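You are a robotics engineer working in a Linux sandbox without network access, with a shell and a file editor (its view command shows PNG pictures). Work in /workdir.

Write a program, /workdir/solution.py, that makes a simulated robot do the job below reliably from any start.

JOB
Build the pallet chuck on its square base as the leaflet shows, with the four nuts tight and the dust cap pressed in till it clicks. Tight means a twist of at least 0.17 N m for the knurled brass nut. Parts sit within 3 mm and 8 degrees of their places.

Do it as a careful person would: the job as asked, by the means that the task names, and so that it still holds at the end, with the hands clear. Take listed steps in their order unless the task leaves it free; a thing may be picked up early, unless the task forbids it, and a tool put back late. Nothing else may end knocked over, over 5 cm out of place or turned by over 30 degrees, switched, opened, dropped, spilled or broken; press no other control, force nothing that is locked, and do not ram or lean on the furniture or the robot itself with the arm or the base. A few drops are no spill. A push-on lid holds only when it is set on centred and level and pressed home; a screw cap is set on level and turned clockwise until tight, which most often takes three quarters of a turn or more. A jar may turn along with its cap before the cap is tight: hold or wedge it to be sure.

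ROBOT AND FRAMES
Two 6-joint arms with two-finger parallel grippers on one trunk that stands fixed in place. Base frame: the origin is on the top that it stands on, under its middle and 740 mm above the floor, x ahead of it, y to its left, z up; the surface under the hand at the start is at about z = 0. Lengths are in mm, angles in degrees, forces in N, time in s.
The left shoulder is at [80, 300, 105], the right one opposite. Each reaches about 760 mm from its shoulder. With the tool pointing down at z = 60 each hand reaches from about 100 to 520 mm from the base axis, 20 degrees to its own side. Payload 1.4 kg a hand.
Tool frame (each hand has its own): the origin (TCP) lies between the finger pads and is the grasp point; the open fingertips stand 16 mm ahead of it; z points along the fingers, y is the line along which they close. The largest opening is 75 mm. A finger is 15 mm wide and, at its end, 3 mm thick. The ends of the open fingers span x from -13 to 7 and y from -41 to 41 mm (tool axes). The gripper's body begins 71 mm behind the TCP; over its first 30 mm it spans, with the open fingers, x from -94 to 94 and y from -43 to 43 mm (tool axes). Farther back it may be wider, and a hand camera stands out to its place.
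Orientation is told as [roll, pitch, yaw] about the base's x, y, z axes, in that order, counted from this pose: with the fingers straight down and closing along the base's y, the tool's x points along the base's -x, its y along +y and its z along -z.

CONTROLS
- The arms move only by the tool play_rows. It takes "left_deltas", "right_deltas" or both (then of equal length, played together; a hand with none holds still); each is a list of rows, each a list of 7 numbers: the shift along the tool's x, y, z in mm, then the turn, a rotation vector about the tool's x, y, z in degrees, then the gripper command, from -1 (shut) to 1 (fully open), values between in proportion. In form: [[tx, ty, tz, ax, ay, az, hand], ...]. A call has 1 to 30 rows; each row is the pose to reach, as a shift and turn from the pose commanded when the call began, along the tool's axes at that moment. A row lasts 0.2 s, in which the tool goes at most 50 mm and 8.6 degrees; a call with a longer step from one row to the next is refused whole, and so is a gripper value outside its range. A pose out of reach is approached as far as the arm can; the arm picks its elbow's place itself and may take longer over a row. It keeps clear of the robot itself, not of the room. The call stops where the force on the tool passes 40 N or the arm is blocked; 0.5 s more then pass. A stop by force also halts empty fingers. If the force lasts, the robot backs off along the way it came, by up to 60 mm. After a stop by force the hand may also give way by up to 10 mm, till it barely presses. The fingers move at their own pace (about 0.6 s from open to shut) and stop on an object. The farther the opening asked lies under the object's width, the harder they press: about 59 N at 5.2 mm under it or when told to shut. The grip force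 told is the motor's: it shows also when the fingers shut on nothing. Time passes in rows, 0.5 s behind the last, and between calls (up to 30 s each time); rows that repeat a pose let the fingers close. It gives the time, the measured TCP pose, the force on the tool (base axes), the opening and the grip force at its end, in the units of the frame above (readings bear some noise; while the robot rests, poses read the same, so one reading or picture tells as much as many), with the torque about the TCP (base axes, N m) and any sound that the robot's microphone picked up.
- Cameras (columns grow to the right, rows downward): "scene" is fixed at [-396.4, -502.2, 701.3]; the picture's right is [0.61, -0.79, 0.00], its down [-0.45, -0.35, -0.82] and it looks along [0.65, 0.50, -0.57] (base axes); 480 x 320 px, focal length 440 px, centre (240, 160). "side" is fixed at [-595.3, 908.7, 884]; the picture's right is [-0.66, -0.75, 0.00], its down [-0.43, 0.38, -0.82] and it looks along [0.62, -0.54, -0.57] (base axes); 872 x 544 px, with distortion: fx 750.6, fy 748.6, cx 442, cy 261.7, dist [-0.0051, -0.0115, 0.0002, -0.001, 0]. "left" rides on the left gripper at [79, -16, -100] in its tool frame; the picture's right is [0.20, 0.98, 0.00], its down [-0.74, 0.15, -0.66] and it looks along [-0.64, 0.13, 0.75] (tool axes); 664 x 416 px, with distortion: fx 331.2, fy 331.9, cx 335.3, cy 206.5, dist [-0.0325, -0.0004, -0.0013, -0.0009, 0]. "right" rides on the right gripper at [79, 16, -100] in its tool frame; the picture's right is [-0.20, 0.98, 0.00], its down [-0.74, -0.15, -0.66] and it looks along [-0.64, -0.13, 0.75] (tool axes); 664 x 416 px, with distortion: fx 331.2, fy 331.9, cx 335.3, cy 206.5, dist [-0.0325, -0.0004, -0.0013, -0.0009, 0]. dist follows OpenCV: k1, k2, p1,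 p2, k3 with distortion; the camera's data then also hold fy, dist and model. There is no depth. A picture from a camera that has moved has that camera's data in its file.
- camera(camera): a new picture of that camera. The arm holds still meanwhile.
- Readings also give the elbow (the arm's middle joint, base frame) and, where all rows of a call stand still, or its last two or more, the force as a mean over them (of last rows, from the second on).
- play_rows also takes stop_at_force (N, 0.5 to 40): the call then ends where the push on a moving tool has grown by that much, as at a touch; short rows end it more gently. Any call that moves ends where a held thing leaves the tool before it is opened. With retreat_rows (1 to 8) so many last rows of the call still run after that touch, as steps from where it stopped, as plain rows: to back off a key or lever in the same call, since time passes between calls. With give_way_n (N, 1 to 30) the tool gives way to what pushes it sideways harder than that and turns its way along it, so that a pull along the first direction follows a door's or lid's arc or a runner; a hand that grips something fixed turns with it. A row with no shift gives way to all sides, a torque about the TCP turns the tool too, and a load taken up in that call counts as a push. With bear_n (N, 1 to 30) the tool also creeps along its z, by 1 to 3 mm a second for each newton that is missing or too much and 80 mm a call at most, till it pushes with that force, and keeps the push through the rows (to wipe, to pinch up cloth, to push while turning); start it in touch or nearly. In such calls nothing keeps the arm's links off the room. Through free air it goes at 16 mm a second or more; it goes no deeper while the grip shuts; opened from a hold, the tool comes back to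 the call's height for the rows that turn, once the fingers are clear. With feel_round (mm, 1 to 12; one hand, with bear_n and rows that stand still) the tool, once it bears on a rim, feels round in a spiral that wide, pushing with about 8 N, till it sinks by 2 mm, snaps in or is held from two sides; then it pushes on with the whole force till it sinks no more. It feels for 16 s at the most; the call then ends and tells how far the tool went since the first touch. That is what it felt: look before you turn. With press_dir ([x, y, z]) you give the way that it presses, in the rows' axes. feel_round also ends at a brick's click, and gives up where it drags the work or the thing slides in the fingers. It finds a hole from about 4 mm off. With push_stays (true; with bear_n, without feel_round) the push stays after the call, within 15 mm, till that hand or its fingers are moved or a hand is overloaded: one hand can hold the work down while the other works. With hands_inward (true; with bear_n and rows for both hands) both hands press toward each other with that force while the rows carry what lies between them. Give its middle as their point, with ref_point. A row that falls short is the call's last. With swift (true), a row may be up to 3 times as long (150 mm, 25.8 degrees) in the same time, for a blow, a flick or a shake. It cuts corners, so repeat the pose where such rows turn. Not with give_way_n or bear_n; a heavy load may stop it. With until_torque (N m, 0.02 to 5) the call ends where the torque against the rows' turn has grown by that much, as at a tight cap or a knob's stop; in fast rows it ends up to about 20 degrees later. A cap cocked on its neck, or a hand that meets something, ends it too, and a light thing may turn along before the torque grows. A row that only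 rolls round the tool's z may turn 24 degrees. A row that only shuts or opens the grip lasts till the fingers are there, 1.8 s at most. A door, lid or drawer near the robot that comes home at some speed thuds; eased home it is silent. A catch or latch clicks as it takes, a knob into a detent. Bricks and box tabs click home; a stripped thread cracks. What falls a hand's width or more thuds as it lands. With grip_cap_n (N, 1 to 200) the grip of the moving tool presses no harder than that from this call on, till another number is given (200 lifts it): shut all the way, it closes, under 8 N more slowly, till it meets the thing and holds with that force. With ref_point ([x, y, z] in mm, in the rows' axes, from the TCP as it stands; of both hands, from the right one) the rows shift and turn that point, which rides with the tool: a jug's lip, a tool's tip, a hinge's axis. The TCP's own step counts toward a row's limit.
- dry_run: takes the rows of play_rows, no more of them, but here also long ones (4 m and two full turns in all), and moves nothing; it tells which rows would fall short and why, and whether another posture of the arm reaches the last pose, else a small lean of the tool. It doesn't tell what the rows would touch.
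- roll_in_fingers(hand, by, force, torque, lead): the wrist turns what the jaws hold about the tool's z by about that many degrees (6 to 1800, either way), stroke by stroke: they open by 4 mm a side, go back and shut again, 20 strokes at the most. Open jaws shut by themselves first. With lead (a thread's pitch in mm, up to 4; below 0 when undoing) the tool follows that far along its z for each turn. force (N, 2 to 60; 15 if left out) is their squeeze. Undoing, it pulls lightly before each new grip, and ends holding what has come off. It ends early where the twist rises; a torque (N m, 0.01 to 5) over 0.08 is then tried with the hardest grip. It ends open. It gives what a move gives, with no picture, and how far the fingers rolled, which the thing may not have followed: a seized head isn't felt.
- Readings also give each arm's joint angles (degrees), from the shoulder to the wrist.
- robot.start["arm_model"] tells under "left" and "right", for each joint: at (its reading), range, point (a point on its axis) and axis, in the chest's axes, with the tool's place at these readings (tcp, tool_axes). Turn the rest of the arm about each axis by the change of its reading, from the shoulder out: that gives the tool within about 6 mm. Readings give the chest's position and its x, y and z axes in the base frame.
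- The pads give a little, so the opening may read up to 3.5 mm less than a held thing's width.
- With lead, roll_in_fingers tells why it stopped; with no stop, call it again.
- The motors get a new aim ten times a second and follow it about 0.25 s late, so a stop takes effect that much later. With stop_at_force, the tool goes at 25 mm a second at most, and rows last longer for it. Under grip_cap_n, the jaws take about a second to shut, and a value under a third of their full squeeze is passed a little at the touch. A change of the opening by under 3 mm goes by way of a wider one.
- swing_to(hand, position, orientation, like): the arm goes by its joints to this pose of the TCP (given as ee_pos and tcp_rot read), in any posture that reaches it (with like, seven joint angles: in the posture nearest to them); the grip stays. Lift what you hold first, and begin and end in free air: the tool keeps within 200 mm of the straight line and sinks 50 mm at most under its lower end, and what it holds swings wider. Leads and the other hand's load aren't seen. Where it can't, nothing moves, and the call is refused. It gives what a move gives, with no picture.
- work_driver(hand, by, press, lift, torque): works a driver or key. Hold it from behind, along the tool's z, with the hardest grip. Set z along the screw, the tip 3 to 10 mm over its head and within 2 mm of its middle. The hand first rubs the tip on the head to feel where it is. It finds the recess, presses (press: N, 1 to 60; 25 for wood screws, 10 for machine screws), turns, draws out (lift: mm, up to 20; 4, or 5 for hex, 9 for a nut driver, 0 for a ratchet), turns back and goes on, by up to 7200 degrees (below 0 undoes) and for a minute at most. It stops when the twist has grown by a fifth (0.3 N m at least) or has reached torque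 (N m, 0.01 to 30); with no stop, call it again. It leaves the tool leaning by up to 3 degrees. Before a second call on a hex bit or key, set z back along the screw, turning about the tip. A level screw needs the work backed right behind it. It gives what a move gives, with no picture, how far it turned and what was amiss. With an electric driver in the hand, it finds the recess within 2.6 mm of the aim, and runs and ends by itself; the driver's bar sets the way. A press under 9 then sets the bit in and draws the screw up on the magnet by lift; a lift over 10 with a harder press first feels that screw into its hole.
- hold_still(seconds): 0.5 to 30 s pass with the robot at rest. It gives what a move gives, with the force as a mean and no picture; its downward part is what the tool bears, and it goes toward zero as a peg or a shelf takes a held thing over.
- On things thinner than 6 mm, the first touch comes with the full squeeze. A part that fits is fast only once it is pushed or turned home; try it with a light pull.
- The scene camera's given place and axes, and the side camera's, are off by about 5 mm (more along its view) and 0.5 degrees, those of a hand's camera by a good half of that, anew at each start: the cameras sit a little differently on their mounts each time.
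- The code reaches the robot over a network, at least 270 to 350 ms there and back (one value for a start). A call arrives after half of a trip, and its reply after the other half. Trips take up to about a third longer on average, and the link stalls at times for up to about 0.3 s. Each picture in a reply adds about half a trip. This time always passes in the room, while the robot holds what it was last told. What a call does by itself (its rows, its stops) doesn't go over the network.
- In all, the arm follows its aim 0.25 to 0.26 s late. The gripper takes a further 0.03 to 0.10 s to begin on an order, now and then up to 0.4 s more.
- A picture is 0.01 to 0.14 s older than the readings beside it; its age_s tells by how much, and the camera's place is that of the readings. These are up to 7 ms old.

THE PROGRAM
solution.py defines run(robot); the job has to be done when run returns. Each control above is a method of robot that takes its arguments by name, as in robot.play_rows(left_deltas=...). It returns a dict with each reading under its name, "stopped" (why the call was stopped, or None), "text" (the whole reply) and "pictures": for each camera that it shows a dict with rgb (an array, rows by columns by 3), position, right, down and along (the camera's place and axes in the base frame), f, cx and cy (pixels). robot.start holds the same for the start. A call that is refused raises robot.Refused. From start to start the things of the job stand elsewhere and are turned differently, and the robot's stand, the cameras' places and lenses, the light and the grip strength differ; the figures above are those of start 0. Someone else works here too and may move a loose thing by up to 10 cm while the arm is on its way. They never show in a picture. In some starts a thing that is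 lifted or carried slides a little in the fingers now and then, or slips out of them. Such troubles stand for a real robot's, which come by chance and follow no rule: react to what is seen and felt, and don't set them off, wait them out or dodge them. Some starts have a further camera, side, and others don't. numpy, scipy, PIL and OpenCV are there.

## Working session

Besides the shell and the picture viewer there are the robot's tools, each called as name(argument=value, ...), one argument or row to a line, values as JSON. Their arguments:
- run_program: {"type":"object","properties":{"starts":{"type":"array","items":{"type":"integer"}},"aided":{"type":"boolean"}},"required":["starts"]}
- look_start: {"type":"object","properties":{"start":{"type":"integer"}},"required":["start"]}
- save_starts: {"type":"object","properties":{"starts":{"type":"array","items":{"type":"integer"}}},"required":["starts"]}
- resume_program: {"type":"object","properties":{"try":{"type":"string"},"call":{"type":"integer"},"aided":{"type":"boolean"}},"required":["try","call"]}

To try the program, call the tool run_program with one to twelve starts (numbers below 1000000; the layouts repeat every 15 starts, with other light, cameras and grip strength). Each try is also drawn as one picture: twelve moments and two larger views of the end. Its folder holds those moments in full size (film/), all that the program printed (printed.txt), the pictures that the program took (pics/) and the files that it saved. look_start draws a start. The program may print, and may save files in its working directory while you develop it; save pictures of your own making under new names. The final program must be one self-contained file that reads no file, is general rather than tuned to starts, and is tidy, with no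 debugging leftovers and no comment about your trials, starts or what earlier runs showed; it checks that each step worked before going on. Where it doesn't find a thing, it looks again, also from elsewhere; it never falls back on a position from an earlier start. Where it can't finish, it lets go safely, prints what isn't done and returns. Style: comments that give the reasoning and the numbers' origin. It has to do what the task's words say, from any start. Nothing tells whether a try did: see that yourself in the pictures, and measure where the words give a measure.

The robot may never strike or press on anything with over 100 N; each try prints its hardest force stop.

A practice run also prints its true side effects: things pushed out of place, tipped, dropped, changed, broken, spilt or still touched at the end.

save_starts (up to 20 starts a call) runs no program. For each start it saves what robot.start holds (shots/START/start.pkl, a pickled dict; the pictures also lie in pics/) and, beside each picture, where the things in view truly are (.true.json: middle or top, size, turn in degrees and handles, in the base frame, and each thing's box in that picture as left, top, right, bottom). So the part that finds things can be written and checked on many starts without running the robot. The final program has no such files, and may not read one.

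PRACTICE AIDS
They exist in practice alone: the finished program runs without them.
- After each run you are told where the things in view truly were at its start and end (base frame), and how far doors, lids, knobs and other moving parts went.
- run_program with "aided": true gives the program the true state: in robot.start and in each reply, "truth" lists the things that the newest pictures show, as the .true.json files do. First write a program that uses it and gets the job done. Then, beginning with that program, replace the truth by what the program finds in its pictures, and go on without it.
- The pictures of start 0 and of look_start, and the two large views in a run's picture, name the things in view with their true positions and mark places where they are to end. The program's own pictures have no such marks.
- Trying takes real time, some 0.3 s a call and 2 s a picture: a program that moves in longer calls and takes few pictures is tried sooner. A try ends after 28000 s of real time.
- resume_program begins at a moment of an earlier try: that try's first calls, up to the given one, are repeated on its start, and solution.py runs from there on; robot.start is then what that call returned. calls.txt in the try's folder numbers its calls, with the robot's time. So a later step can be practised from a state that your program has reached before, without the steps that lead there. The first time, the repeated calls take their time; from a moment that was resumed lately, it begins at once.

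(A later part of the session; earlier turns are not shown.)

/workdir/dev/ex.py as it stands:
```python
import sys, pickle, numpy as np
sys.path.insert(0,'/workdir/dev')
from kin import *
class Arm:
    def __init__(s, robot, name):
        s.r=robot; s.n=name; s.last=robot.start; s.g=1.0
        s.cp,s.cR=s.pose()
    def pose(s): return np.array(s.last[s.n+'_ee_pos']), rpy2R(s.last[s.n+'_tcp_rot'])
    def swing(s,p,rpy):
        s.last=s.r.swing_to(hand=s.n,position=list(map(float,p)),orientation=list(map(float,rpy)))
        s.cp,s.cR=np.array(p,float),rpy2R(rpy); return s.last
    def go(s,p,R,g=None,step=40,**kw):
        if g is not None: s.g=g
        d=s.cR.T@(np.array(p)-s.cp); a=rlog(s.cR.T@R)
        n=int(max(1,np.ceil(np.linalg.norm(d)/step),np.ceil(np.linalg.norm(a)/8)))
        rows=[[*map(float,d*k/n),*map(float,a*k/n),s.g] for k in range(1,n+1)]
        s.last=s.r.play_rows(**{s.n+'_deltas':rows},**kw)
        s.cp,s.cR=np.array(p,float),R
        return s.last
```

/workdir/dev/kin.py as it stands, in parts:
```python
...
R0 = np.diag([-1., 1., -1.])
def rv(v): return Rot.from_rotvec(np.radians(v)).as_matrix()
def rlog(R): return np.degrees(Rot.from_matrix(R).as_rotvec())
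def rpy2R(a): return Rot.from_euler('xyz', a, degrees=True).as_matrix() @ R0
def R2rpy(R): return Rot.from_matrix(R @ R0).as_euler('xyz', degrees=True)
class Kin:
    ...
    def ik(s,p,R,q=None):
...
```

run_program(
  starts=[0],
  aided=true,
)

```text
start 0: the program ran to its end; ended at 44 s after 44 calls; force stops 0; side effects: none; picture: runs/004_start0/film.png
truly, at the start (base frame, mm): square chuck base middle [332.0, 98.0, 41.0], turned -91.0 degrees; yellow die spring middle [188.0, 47.0, 13.0], turned -55.0 degrees; yellow die spring middle [77.0, 147.0, 13.0], turned -102.0 degrees; yellow die spring middle [117.0, 111.0, 13.0], turned -55.0 degrees; yellow die spring middle [359.0, 386.0, 13.0], turned -73.0 degrees; yellow die spring middle [470.0, 451.0, 13.0], turned -109.0 degrees; yellow die spring middle [455.0, 87.0, 13.0], turned -1.0 degrees; red seal middle [181.0, 436.0, 14.0], turned -92.0 degrees; chuck barrel middle [433.0, 233.0, 17.0], turned -95.0 degrees; steel piston middle [468.0, 378.0, 13.0], turned -98.0 degrees; brass ball cage middle [402.0, 556.0, 9.0], turned -68.0 degrees; teal chuck cover middle [422.0, -79.0, 13.0], turned -96.0 degrees; steel key block middle [144.0, 4.0, 14.0], turned 21.0 degrees; steel key block middle [229.0, -130.0, 14.0], turned -128.0 degrees; steel key block middle [181.0, -208.0, 14.0], turned 63.0 degrees; steel key block middle [305.0, -119.0, 14.0], turned 90.0 degrees
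truly, at the end (base frame, mm): square chuck base middle [332.0, 98.0, 41.0], turned -91.0 degrees; yellow die spring middle [188.0, 47.0, 13.0], turned -55.0 degrees; yellow die spring middle [77.0, 147.0, 13.0], turned -102.0 degrees; yellow die spring middle [117.0, 111.0, 13.0], turned -55.0 degrees; yellow die spring middle [359.0, 386.0, 13.0], turned -73.0 degrees; yellow die spring middle [470.0, 451.0, 13.0], turned -109.0 degrees; red seal middle [181.0, 436.0, 14.0], turned -92.0 degrees; chuck barrel middle [433.0, 233.0, 17.0], turned -95.0 degrees; steel piston middle [468.0, 378.0, 13.0], turned -98.0 degrees; brass ball cage middle [402.0, 556.0, 9.0], turned -68.0 degrees; teal chuck cover middle [422.0, -79.0, 13.0], turned -96.0 degrees; steel key block middle [144.0, 4.0, 14.0], turned 21.0 degrees; steel key block middle [229.0, -130.0, 14.0], turned -128.0 degrees; steel key block middle [181.0, -208.0, 14.0], turned 63.0 degrees; steel key block middle [305.0, -119.0, 14.0], turned 90.0 degrees; knurled brass nut middle [230.0, 65.0, 7.0], turned 89.0 degrees
0 leaf [ 420 -130  160] [  0 -40  15] [421.0, -128.7, 160.8] [0.2, -40.2, 15.1] None
1 leaf [520 -70 190] [  0 -45  15] [519.6, -71.4, 191.0] [0.1, -45.2, 14.8] None
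2 leaf [540 -70 250] [  0 -48  15] [538.7, -68.8, 252.1] [0.6, -48.2, 14.5] None
3 leaf [490 -60 130] [  0 -45  15] [491.7, -59.7, 129.4] [0.0, -45.2, 15.1] None
no reach cover [np.float64(430.5351487677968), np.float64(-73.78931525501909), 85] [0, 0, np.float64(31.403949978001275)]
4 cover [429.8 -85.2  85. ] [  0.    0.  -38.6] [429.3, -85.0, 86.6] [0.4, -0.1, -38.4] None
5 cover [420.  -69.2  85. ] [  0.    0.  101.4] [420.3, -69.8, 85.4] [-0.1, 0.0, 101.2] None
6 key [ 325.1 -104.1   70. ] [ 0.   0.  36.5] [325.7, -103.2, 70.2] [0.0, 0.3, 36.5] None
7 key [ 246.6 -112.3   60. ] [ 0.   0.  45.2] [246.9, -112.0, 60.0] [0.0, 0.2, 45.1] None
8 key [ 222.5 -105.9   60. ] [  0.    0.  105.2] [223.6, -105.8, 59.7] [0.3, 0.1, 104.9] None
9 cap [ 272.1 -411.6   70. ] [  0.    0.  -27.8] [274.1, -413.6, 69.3] [0.0, -0.6, -27.5] None
10 cap [ 268.5 -383.2   60. ] [ 0.   0.  42.2] [269.2, -383.6, 60.3] [0.1, 0.1, 42.1] None
11 nut [201.9 -38.   55. ] [ 0.   0.  61.6] [202.0, -38.1, 55.3] [0.0, -0.2, 61.4] None
12 park [ 300 -300  150] [0 0 0] [299.9, -300.1, 148.2] [-0.2, 0.3, 0.2] None
13 barrel [457.6 228.6  90. ] [  0.    0.  -10.2] [458.6, 229.1, 91.4] [-0.1, -0.5, -10.1] None
no reach piston [np.float64(492.55529787785576), np.float64(382.69439518253125), 70] [0, 0, np.float64(10.823011226207099)]
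14 cage [410. 562.  60.] [ 0.   0.  36.8] [411.5, 566.2, 60.8] [0.0, -1.1, 37.1] None
15 spring [383.  392.9  60. ] [ 0.  0. 16.] [383.9, 393.3, 57.8] [-0.1, 0.2, 16.3] None
16 seal [197.6 454.7  70. ] [ 0.   0.  48.3] [197.9, 456.1, 69.8] [0.2, 0.0, 48.2] None
17 seal [202.3 422.9  70. ] [  0.    0.  -31.7] [203.7, 423.8, 70.5] [0.2, -0.2, -31.5] None
18 park [300 200 150] [0 0 0] [300.1, 200.4, 149.7] [-0.2, -0.2, 0.2] None
19 base [340.  92. 125.] [  0.    0.  -36.6] [340.2, 92.1, 125.1] [0.2, -0.2, -36.5] None
20 base [329.1  88.4 125. ] [   0.     0.  -106.6] [329.9, 87.9, 124.3] [0.1, 0.3, -106.6] None
21 base [340.3 103.5 125. ] [ 0.   0.  33.4] [339.4, 103.1, 124.0] [0.2, 0.1, 33.4] None
```

```bash
cd /workdir; ls runs/004_start0; cat > dev/mont.py <<'E'
import cv2,numpy as np
def mont(ims,cols,out='tmp/m.png',scale=1.0,labels=None):
    ims=[np.ascontiguousarray(i) for i in ims]
    h=max(i.shape[0] for i in ims); w=max(i.shape[1] for i in ims)
    rows=-(-len(ims)//cols); M=np.zeros((rows*h,cols*w,3),np.uint8)
    for k,i in enumerate(ims): M[k//cols*h:k//cols*h+i.shape[0],k%cols*w:k%cols*w+i.shape[1]]=i
    if scale!=1: M=cv2.resize(M,None,fx=scale,fy=scale,interpolation=cv2.INTER_CUBIC if scale>1 else cv2.INTER_AREA)
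    if labels:
        for k,l in enumerate(labels): cv2.putText(M,str(l),(int(k%cols*w*scale)+3,int(k//cols*h*scale)+14),0,.45,(0,255,255),1)
    cv2.imwrite(out,M[:,:,::-1])
E
python3 - <<'E'
import sys,pickle; sys.path.insert(0,'dev')
from mont import *
L=pickle.load(open('runs/004_start0/log.pkl','rb'))
im=lambda i:L[i]['c']['pictures'][L[i]['h']]['rgb'][::-1,::-1]
mont([im(i) for i in (1,3,4,5)],2,'tmp/m.png',1.4)
mont([im(i) for i in (7,9,11,13,14,16)],2,'tmp/m2.png',1.3)
mont([im(i) for i in (19,20,21,15)],2,'tmp/m3.png',1.4)
for i in (9,11): print([ (t['name'],t['centre'],t['size']) for t in L[i]['c']['truth'] if 'box' in t or 'nut' in t['name'] or 'cap' in t['name']])
print(L[9]['c']['truth'][:2])
E
```

```text
calls.txt
film
film.png
log.pkl
pics
printed.txt
solution.py
[]
[]
[{'name': 'square chuck base', 'centre': [332.0, 98.0, 41.0], 'size': [130.0, 143.0, 81.0], 'yaw': -91.0, 'tilt': 0, 'foot_top_z': [0.0, 81.0]}, {'name': 'yellow die spring', 'centre': [188.0, 47.0, 13.0], 'size': [12.0, 12.0, 25.0], 'yaw': -55.0, 'tilt': 0, 'foot_top_z': [0.0, 25.0]}]
```

View /workdir/tmp/m.png

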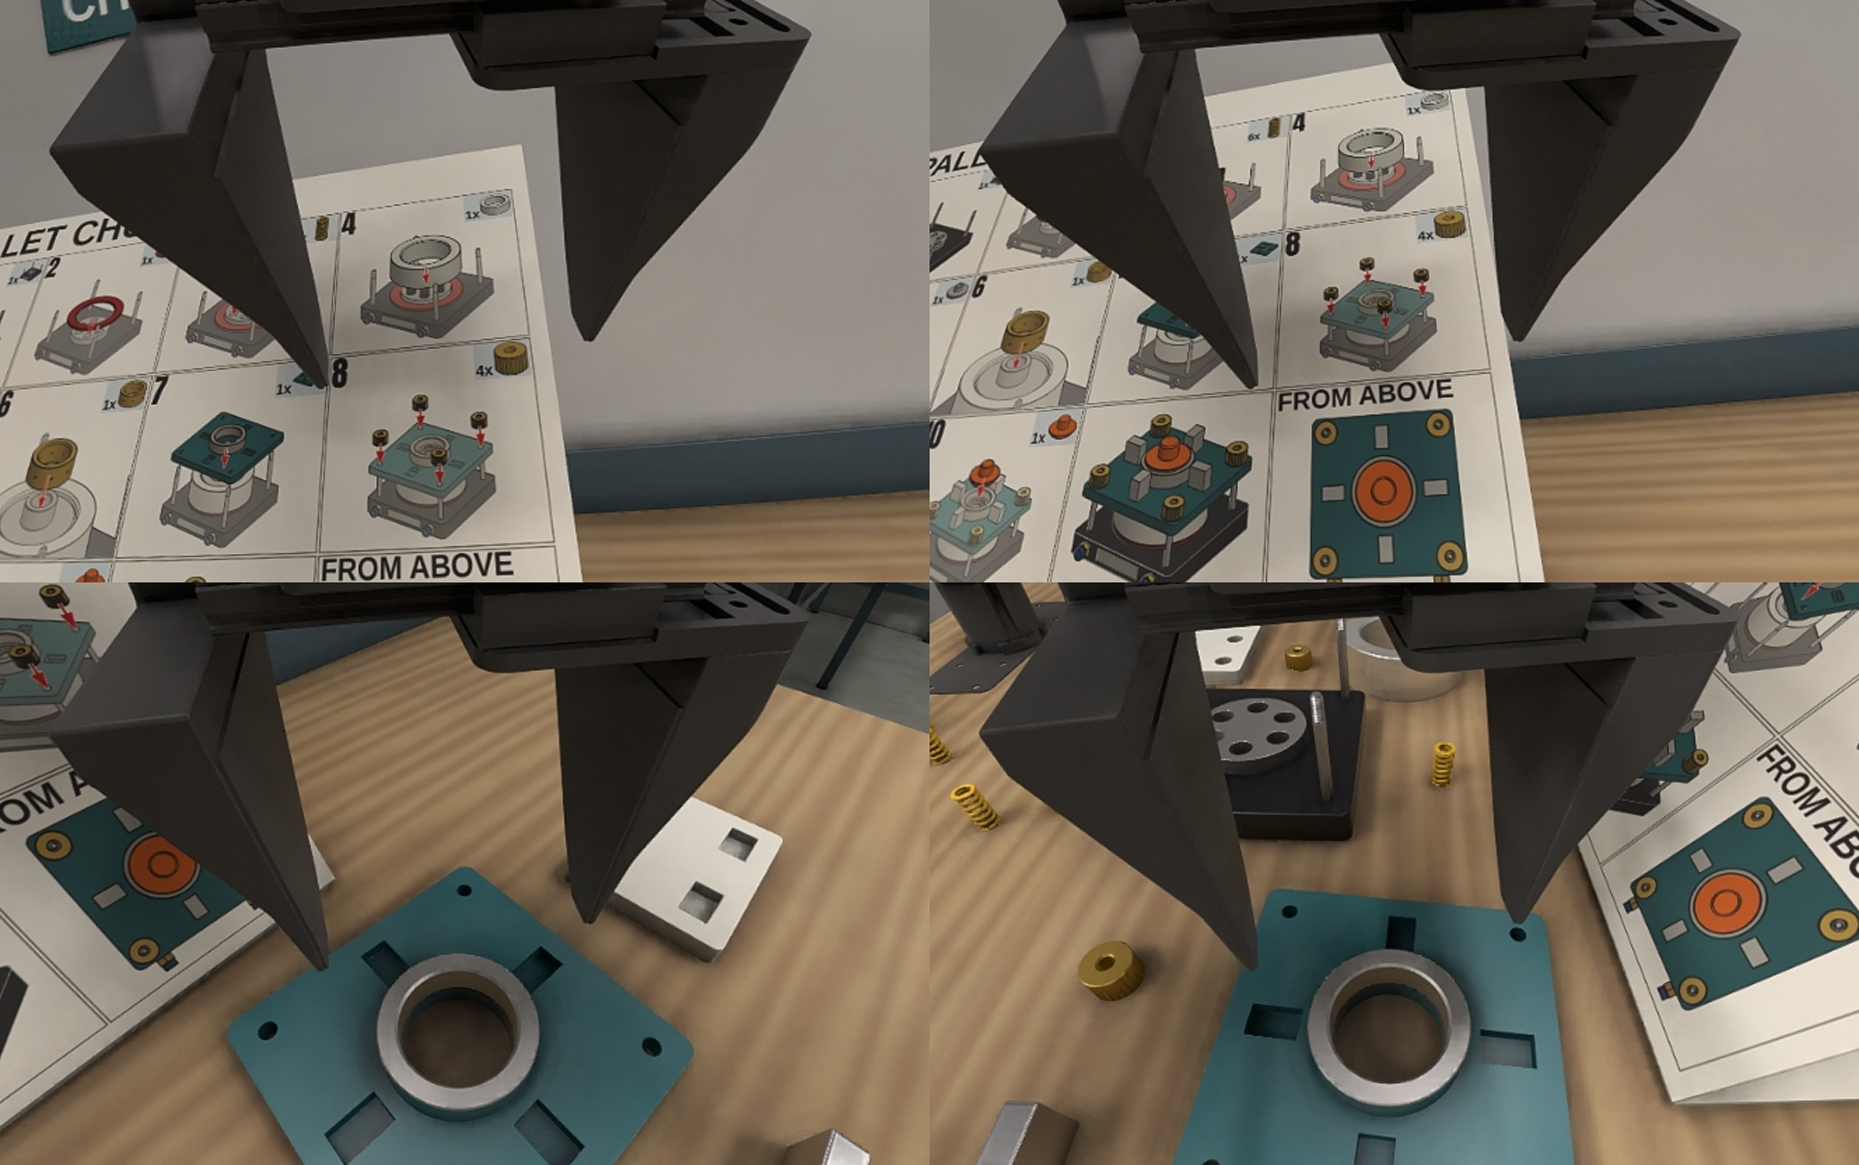

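View /workdir/tmp/m2.png

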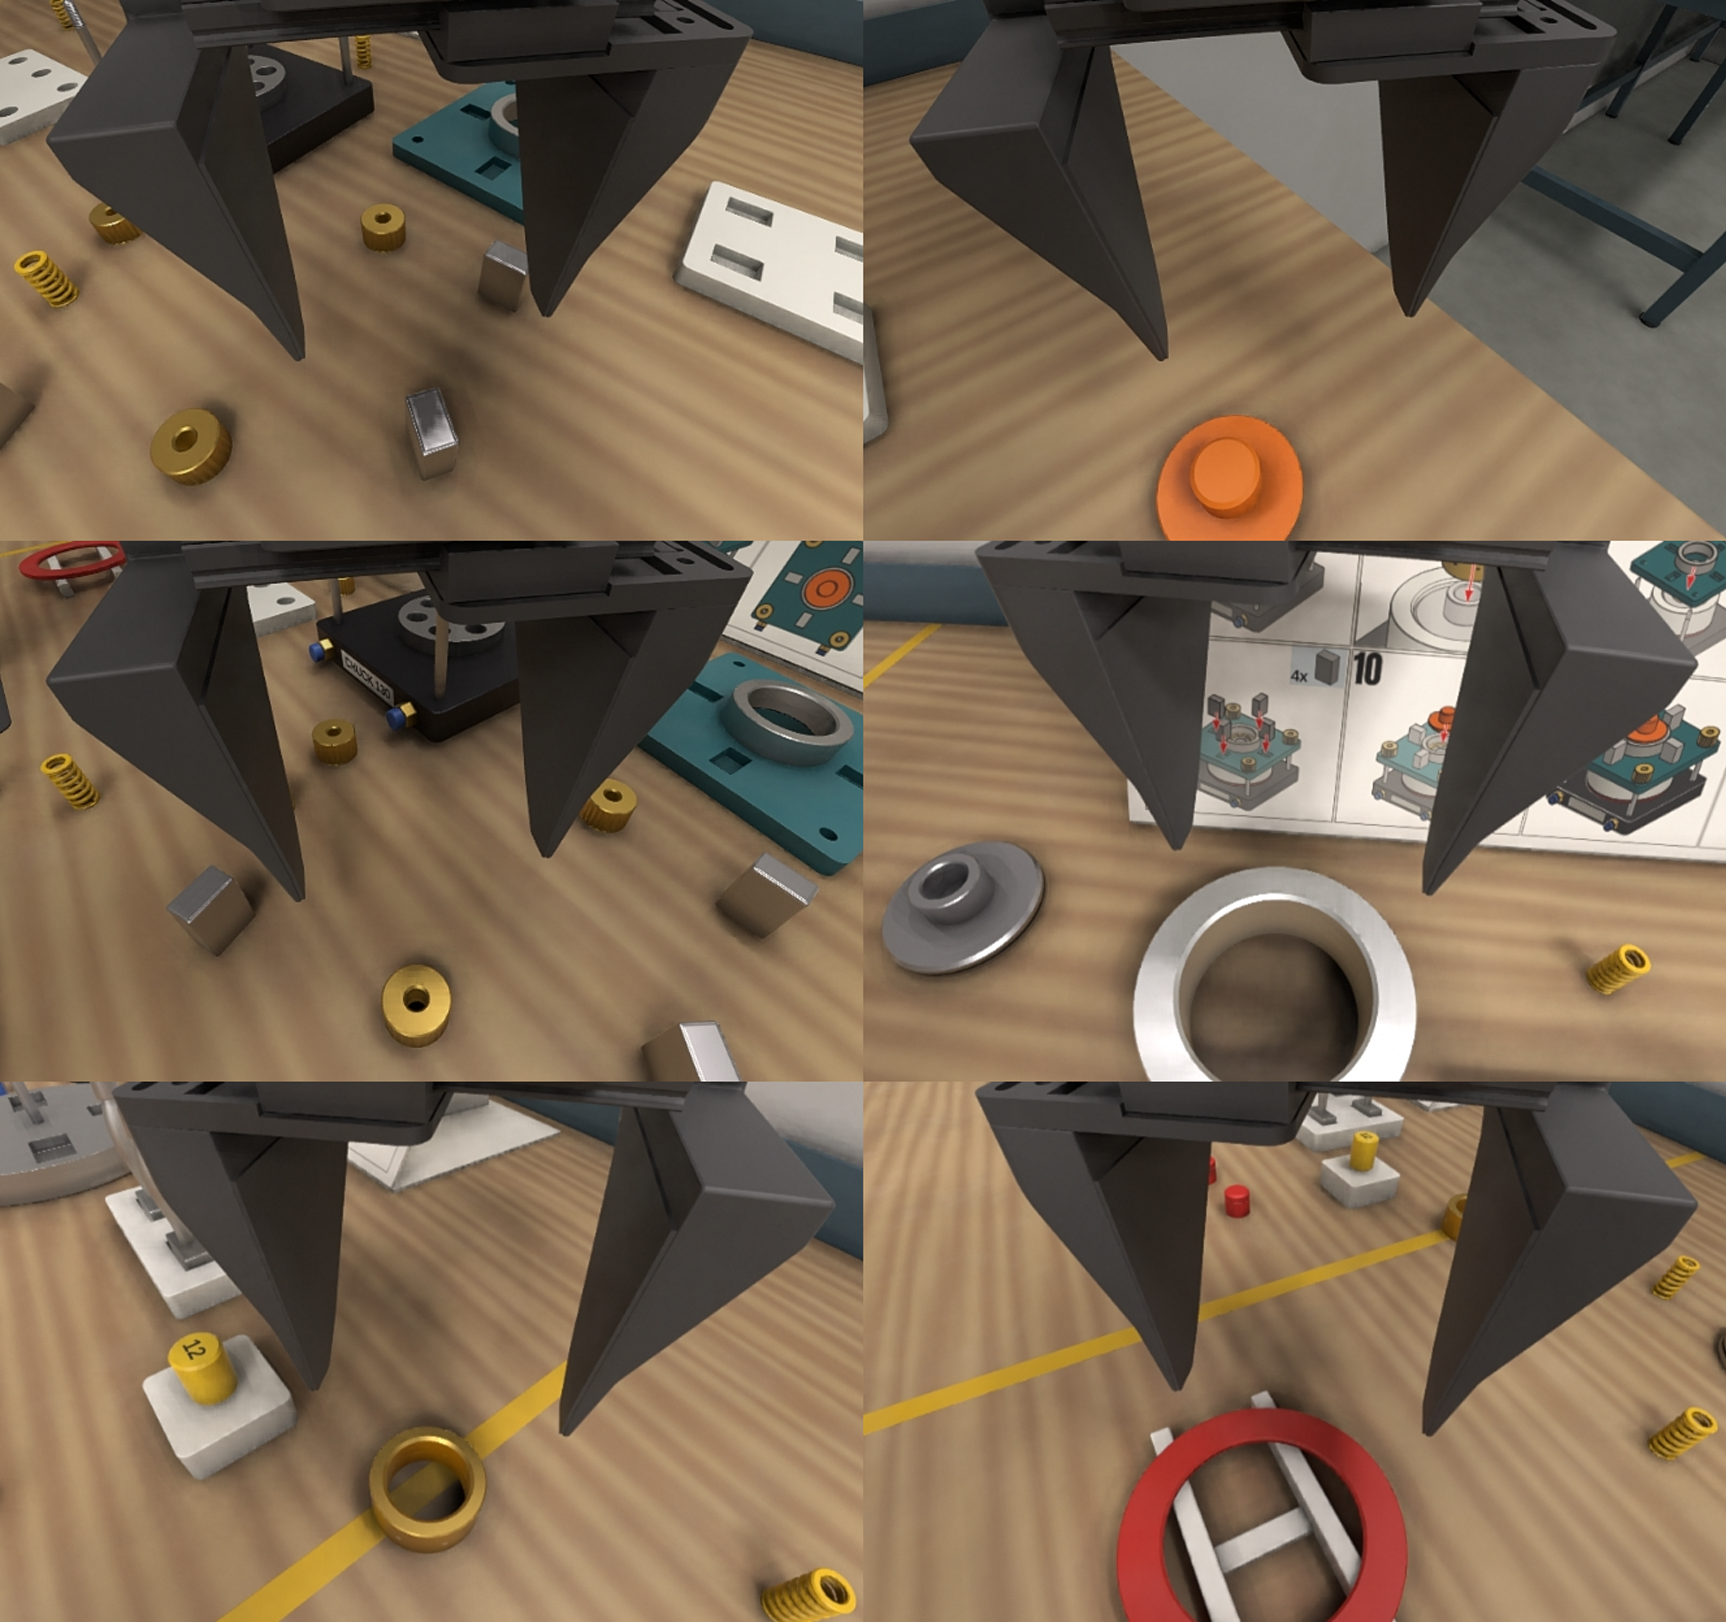

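View /workdir/tmp/m3.png

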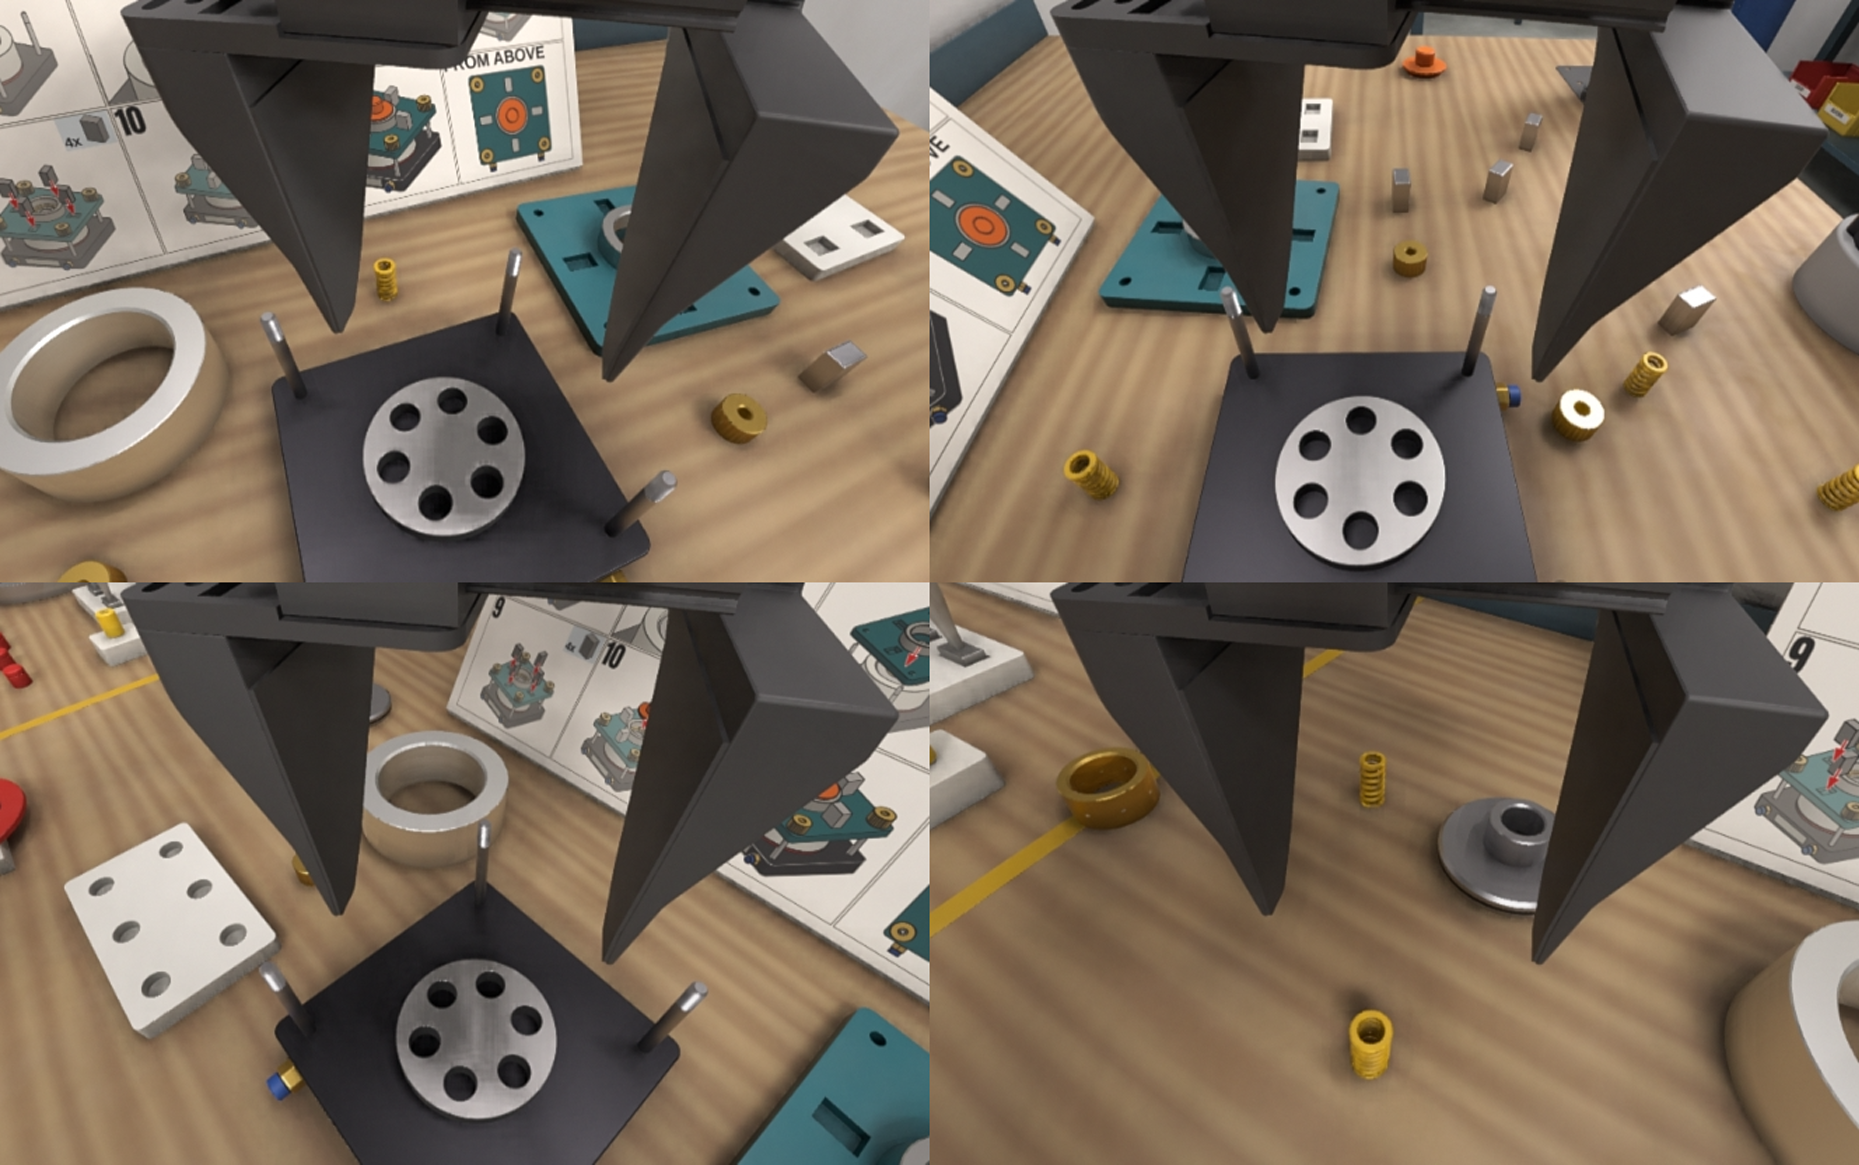

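```bash
cd /workdir
cat > dev/vis.py <<'E'
import numpy as np, cv2
from kin import *
from scipy.optimize import least_squares
class Pic:
    def __init__(s,p):
        s.rgb=p['rgb']; s.f=np.array([p['f'],p.get('fy',p['f'])]); s.c=np.array([p['cx'],p['cy']])-.5
        s.d=np.array(p.get('dist',np.zeros(5)),float)
        s.R=Rot.from_matrix(np.array([p['right'],p['down'],p['along']]).T).as_matrix(); s.t=np.array(p['position'],float)
        s.T=H(s.R,s.t)
        s.im=cv2.GaussianBlur(np.sqrt(s.rgb.astype(np.float32))*16,(0,0),.6)
    def proj(s,X):
        x=X[...,0]/X[...,2]; y=X[...,1]/X[...,2]; r=np.minimum(x*x+y*y,3); k1,k2,p1,p2,_=s.d
        g=1+k1*r+k2*r*r
        return np.stack([x*g+2*p1*x*y+p2*(r+2*x*x),y*g+p1*(r+2*y*y)+2*p2*x*y],-1)*s.f+s.c
    def ray(s,uv):
        K=np.array([[s.f[0],0,s.c[0]],[0,s.f[1],s.c[1]],[0,0,1]])
        u=cv2.undistortPoints(np.array(uv,float).reshape(-1,1,2),K,s.d).reshape(-1,2)
        return np.c_[u,np.ones(len(u))]
    def sample(s,uv,im=None):
        uv=uv.astype(np.float32); return cv2.remap(s.im if im is None else im,uv[...,0],uv[...,1],cv2.INTER_LINEAR,borderMode=cv2.BORDER_REPLICATE)
def H(R=np.eye(3),t=(0,0,0)):
    T=np.eye(4); T[:3,:3]=R; T[:3,3]=t; return T
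inv=np.linalg.inv
def ap(T,X): return X@T[:3,:3].T+T[:3,3]
# prism: (solid, cx, cy, a, b(0 => round), z0, z1)
def inside(parts,X):
    r=np.zeros(X.shape[:-1],bool)
    for solid,cx,cy,a,b,z0,z1 in parts:
        x=X[...,0]-cx;y=X[...,1]-cy
        m=((np.abs(x)<a)&(np.abs(y)<b) if b else x*x+y*y<a*a)&(X[...,2]>z0)&(X[...,2]<z1)
        r=r|m if solid else r&~m
    return r
def edges(parts,eye,ref=None,bottom=True):
    P=[];Tn=[];I=[]
    for i,(solid,cx,cy,a,b,z0,z1) in enumerate(parts):
        ra,rb,rh=(a,b,z1-z0) if ref is None else (ref[i][3],ref[i][4],ref[i][6]-ref[i][5])
        if b:
            xy=[];tt=[]
            for sx,sy in((1,0),(0,1),(-1,0),(0,-1)):
                u=np.linspace(-.85,.85,int(4+(rb if sx else ra)/3))
                xy.append(np.c_[a*(sx-sy*u),b*(sy+sx*u)]);tt.append(np.tile([-sy,sx],(len(u),1)))
            xy=np.vstack(xy);tt=np.vstack(tt)
            sil=np.array([[a,b],[a,-b],[-a,b],[-a,-b]]) if ra<30 else np.zeros((0,2))
        else:
            t=np.linspace(0,2*np.pi,int(10+1.8*ra),endpoint=False)
            xy=a*np.c_[np.cos(t),np.sin(t)];tt=np.c_[-np.sin(t),np.cos(t)]
            d=np.hypot(eye[0]-cx,eye[1]-cy); t=np.arctan2(eye[1]-cy,eye[0]-cx)+np.arccos(min(1,ra/d))*np.array([1,-1])
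            sil=a*np.c_[np.cos(t),np.sin(t)]
        for j,z in enumerate((z1,z0) if bottom else (z1,)):
            P.append(np.c_[xy+[cx,cy],np.full(len(xy),z)]);Tn.append(np.c_[tt,np.zeros(len(xy))]);I+=[(i,j)]*len(xy)
        if solid:
            z=z0+(z1-z0)*np.linspace(.12,.88,int(1+rh/3))
            for q in sil:
                P.append(np.c_[np.tile(q+[cx,cy],(len(z),1)),z]);Tn.append(np.tile([0,0,1.],(len(z),1)));I+=[(i,2)]*len(z)
    return np.vstack(P),np.vstack(Tn),np.array(I)
STEPS=np.r_[np.geomspace(.6,8,8),np.arange(10,120,2.5)]
def visible(parts,P,eye):
    d=eye-P; d/=np.linalg.norm(d,axis=1)[:,None]
    return ~inside(parts,P[:,None]+d[:,None]*STEPS[:,None]).any(1)
def search(pic,T,P,Tn,w,mask=None):
    uv=pic.proj(ap(T,P)); t=pic.proj(ap(T,P+.1*Tn))-uv; t/=np.linalg.norm(t,axis=1)[:,None]; n=np.c_[t[:,1],-t[:,0]]
    s=np.arange(-w-1,w+1.01,.5)
    prof=sum(pic.sample(uv[:,None]+n[:,None]*s[:,None]+t[:,None]*k) for k in(-1,0,1))/3
    g=np.linalg.norm(prof[:,2:]-prof[:,:-2],axis=2); s=s[1:-1]
    pk=(g[:,1:-1]>=g[:,2:])&(g[:,1:-1]>g[:,:-2])
    k=np.argmax(pk*g[:,1:-1]*np.exp(-.5*(s[1:-1]/w)**2),1)+1; i=np.arange(len(k))
    a,b,c=g[i,k-1],g[i,k],g[i,k+1]
    off=s[k]+.25*np.clip((a-c)/np.minimum(a-2*b+c,-1e-6),-1,1)
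    h,wd=pic.rgb.shape[:2]
    ok=pk[i,k-1]&(b>5)&(uv[:,0]>3)&(uv[:,1]>3)&(uv[:,0]<wd-4)&(uv[:,1]<h-4)
    if mask is not None: ok&=pic.sample(uv[:,None],mask)[:,0]==0
    return uv+n*off[:,None],n,ok,b
def dT(x): return H(rv(x[3:6]),x[:3])
def draw(pic,items,scale=3,crop=None):
    im=cv2.resize(pic.rgb,None,fx=scale,fy=scale,interpolation=cv2.INTER_CUBIC); U=[]
    for parts,T in items:
        eye=inv(T)[:3,3];P,Tn,I=edges(parts,eye); v=visible(parts,P,eye)
        uv=(pic.proj(ap(T,P[v]))+.5)*scale-.5; U.append(uv)
        for u in uv: cv2.circle(im,(int(round(u[0])),int(round(u[1]))),1,(0,255,0),-1)
    if crop:
        U=np.vstack(U);c=((U.min(0)+U.max(0))/2).astype(int)
        x=np.clip(c[0]-crop//2,0,im.shape[1]-crop);y=np.clip(c[1]-crop//2,0,im.shape[0]-crop)
        im=im[y:y+crop,x:x+crop]
    return im[::-1,::-1]
def measure(model,p0,pics,Ts,masks,ws=(10,6,4,3,2,2),use=lambda I:np.ones(len(I),bool),prior=.05):
    p=np.array(p0,float);Ts=list(Ts);ref=model(p)
    for it,w in enumerate(ws):
        C=[]
        for pic,T,m in zip(pics,Ts,masks):
            eye=inv(T)[:3,3];P,Tn,I=edges(model(p),eye,ref)
            uv,n,ok,b=search(pic,T,P,Tn,w,m); ok&=visible(model(p),P,eye)&use(I);C.append((eye,uv,n,ok))
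        def res(x):
            r=[(x[:len(p)]-p0)*prior]
            for k,(pic,T,(eye,uv,n,ok)) in enumerate(zip(pics,Ts,C)):
                P=edges(model(x[:len(p)]),eye,ref)[0]
                r.append(((pic.proj(ap(T@dT(x[len(p)+6*k:]),P))-uv)*n).sum(1)[ok])
            r.append(x[len(p):]*.02)
            return np.concatenate(r)
        s=least_squares(res,np.r_[p,np.zeros(6*len(Ts))],loss='cauchy',f_scale=w/6,max_nfev=15)
        Ts=[T@dT(s.x[len(p)+6*k:]) for k,T in enumerate(Ts)];p=s.x[:len(p)]
    print(p.round(2),'med',np.median(np.abs(s.fun)).round(3),len(s.fun))
    return p,Ts
E
cat > tmp/a.py <<'E'
import sys,pickle; sys.path.insert(0,'dev')
from mont import *; from vis import *
np.set_printoptions(suppress=True,precision=2,linewidth=160)
L=pickle.load(open('runs/004_start0/log.pkl','rb'))
pics=[Pic(l['c']['pictures'][l['h']]) for l in L]
masks={}
for h in('left','right'):
    med=np.median([p.rgb.max(2) for p,l in zip(pics,L) if l['h']==h],0)
    masks[h]=cv2.dilate(cv2.morphologyEx((med<100).astype(np.uint8),cv2.MORPH_OPEN,np.ones((3,3))),np.ones((9,9)))
pickle.dump(masks,open('tmp/masks.pkl','wb'))
def base(p):
    h,rb,hb,rp,ap_,sx,rs,zs=p
    return [(1,0,0,65,65,0,h),(1,0,0,rb,0,h,hb)]+[(0,rp*np.cos(t),rp*np.sin(t),ap_,0,hb-12,hb) for t in np.arange(6)*np.pi/3]+[(1,a*sx,b*sx,rs,0,h,zs) for a in(1,-1) for b in(1,-1)]
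# hand-picked pocket centres/stud tops (display coords)
def px(x,y,ox,oy): return [663-((x-ox)/1.4),415-((y-oy)/1.4)]
TB=H(rv([0,0,-91]),[332,98,0])
pts={19:([(444,456),(268,318),(514,255),(665,483),(300,395),(502,331),(612,528)],0,0),20:([(1360,478),(1228,292),(1489,291),(1253,374),(1467,372)],930,0),21:([(476,1038),(268,972),(484,826),(698,992),(306,1030),(481,903),(646,1044)],0,582)}
Ts=[]
for i,(u,ox,oy) in pts.items():
    u=np.array([px(*q,ox,oy) for q in u]); X=np.array([[0,0,28]]+[[a*53,b*53,z] for a in(1,-1) for b in(1,-1) for z in(20,81)],float)
    T=inv(pics[i].T)@TB; pu=pics[i].proj(ap(T,X)); pu+=u[0]-pu[0]
    k=[np.argmin(np.linalg.norm(pu-q,axis=1)) for q in u]
    s=least_squares(lambda x:(pics[i].proj(ap(T@dT(x),X[k]))-u).ravel(),np.zeros(6)); print(k,s.x,np.abs(s.fun).max()); Ts.append(T@dT(s.x))
P=[pics[i] for i in pts]
p,Ts=measure(base,[20,33.5,28,22,6.7,53,3,81],P,Ts,[masks['left']]*3,ws=(6,4,3,2,2),use=lambda I:(I[:,1]!=1))
for q,T in zip(P,Ts): E=inv(TB)@q.T@T; print(E[:3,3],rlog(E[:3,:3]))
mont([draw(q,[(base(p),T)],2,640) for q,T in zip(P,Ts)],3)
E
python3 tmp/a.py
```

```text
[np.int64(0), np.int64(6), np.int64(2), np.int64(4), np.int64(5), np.int64(1), np.int64(3)] [-1.39 11.73  2.04  2.16  1.7  -1.71] 3.0453516937270564
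[np.int64(0), np.int64(2), np.int64(4), np.int64(1), np.int64(3)] [-2.72 12.62  5.56  2.28  1.19 -1.86] 2.1627589764808874
[np.int64(0), np.int64(8), np.int64(6), np.int64(2), np.int64(7), np.int64(5), np.int64(1)] [-1.51 13.34 -0.6   1.83  2.51 -1.56] 3.223421917855319
[19.64 33.62 30.61 22.    6.43 51.93  2.82 78.89] med 0.114 929
[-2.18 10.06  7.64] [ 1.57  2.18 -1.73]
[-3.92 12.16 10.36] [ 2.12  1.98 -1.8 ]
[-0.87 12.11  4.75] [ 1.28  2.03 -1.82]
```

View /workdir/tmp/m.png

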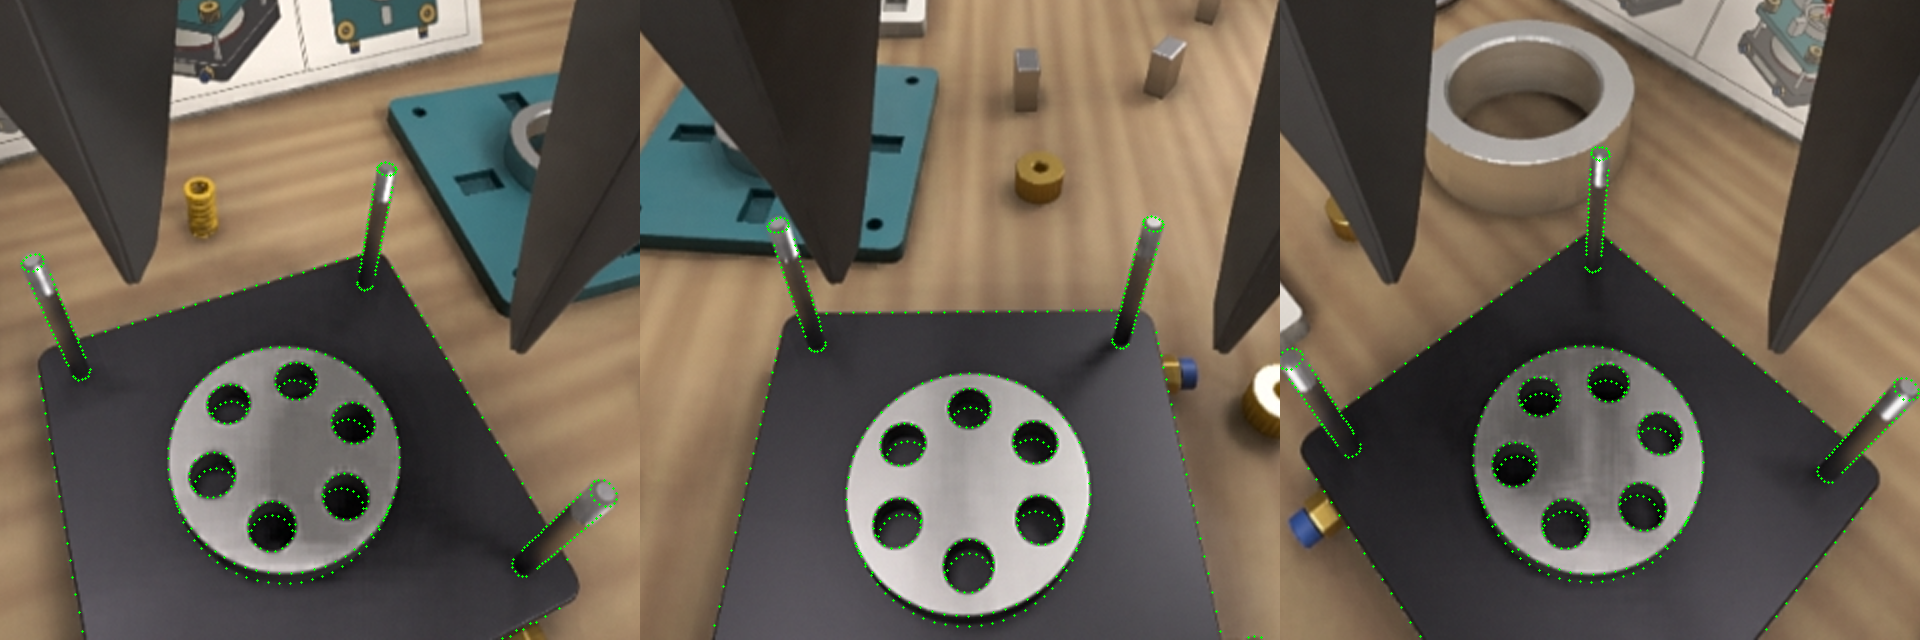

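```bash
cd /workdir; cat > dev/e1.py <<'E'
import time
def run(robot):
    t0=time.time()
    K={h:Kin(robot.start['arm_model'][h],np.array([0,0,105.])) for h in ('left','right')}
    A={h:Arm(robot,h) for h in K}
    SH={'left':np.array([60,300.]),'right':np.array([60,-300.])}
    log=[]; steps=[]
    B=[t for t in robot.start['truth'] if 'base' in t['name']][0]
    def snap(h,tag):
        c=robot.camera(camera=h); log.append(dict(tag=tag,h=h,r=A[h].last,c=c))
    def shot(h,p,R,tag,pic=True):
        d=np.array(p[:2])-SH[h]; ax=np.array([d[1],-d[0],0])/np.linalg.norm(d)
        for t in range(0,50,2):
            q,e=K[h].ik(np.array(p,float),rv(ax*t)@R)
            if e<.2 and q[3]<86: break
        else: print('no reach',tag,p); return
        try: r=A[h].swing(p,R2rpy(rv(ax*t)@R))
        except robot.Refused as ex: print('refused',tag,ex); return
        if pic: snap(h,tag)
        return True
    rng=np.random.default_rng(0)
    for h in K:
        sg=1 if h=='left' else -1
        shot(h,[300,300*sg,150],R0,'open')
        for g in (0.3,-.4,-1):
            A[h].go(A[h].cp,A[h].cR,g); snap(h,'fing')
        for az,r,dys in ((40,250,(110,0,-110)),(0,340,(60,-60)),(-45,300,(100,0,-100))):
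            for dy in dys:
                a=np.radians(az*sg); shot(h,[*(SH[h]+r*np.array([np.cos(a),np.sin(a)])),165],rpy2R([0,0,(az+dy)*sg]),'survey')
        A[h].go(A[h].cp,A[h].cR,1)
        c=np.array(B['centre'][:2]); d=c-SH[h]; az=np.degrees(np.arctan2(d[1],d[0]))
        if np.linalg.norm(d)<520:
          for dy in (-100,-50,0,50,100):
            yaw=az+dy; u=np.array([np.cos(np.radians(yaw)),np.sin(np.radians(yaw))])
            shot(h,[*(c-u*rng.uniform(-10,60)),rng.uniform(135,150)],rpy2R([rng.uniform(-12,12),rng.uniform(-12,12),yaw]),'base')
          if shot(h,[*c,135],rv(np.array([d[1],-d[0],0])/np.linalg.norm(d)*(6 if np.linalg.norm(d)<400 else 28))@rpy2R([0,0,az]),'base'):
            p,R=A[h].cp,A[h].cR
            for k in range(6):
              for s in (1,-1):
                x=np.zeros(6); x[k]=s*(6 if k<3 else 3)
                if np.linalg.norm(d)<420:
                    A[h].go(p+R@x[:3],R@rv(x[3:])); A[h].go(p,R); snap(h,'hyst')
        shot(h,[330,300*sg,120],R0,'',False)
        p,R=A[h].cp,A[h].cR
        if h=='left':
          for k in range(3):
            for v in list(np.arange(0,4.1,.5))+list(np.arange(3.5,-4.1,-.5))+[0,10,0,-10,0]:
                x=np.zeros(3);x[k]=v
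                r=A[h].go(p+x,R); steps.append((k,v,r['time'],np.array(r[h+'_ee_pos'])-p,r[h+'_tcp_rot'],r[h+'_wrist_force'],r[h+'_joint angles']))
    pickle.dump((robot.start,log,steps),open('log.pkl','wb'))
    print(len(log),time.time()-t0)
E
cat dev/kin.py <(grep -v "^from kin\|sys.path" dev/ex.py) dev/e1.py > solution.py
```

```text
(no output)
```

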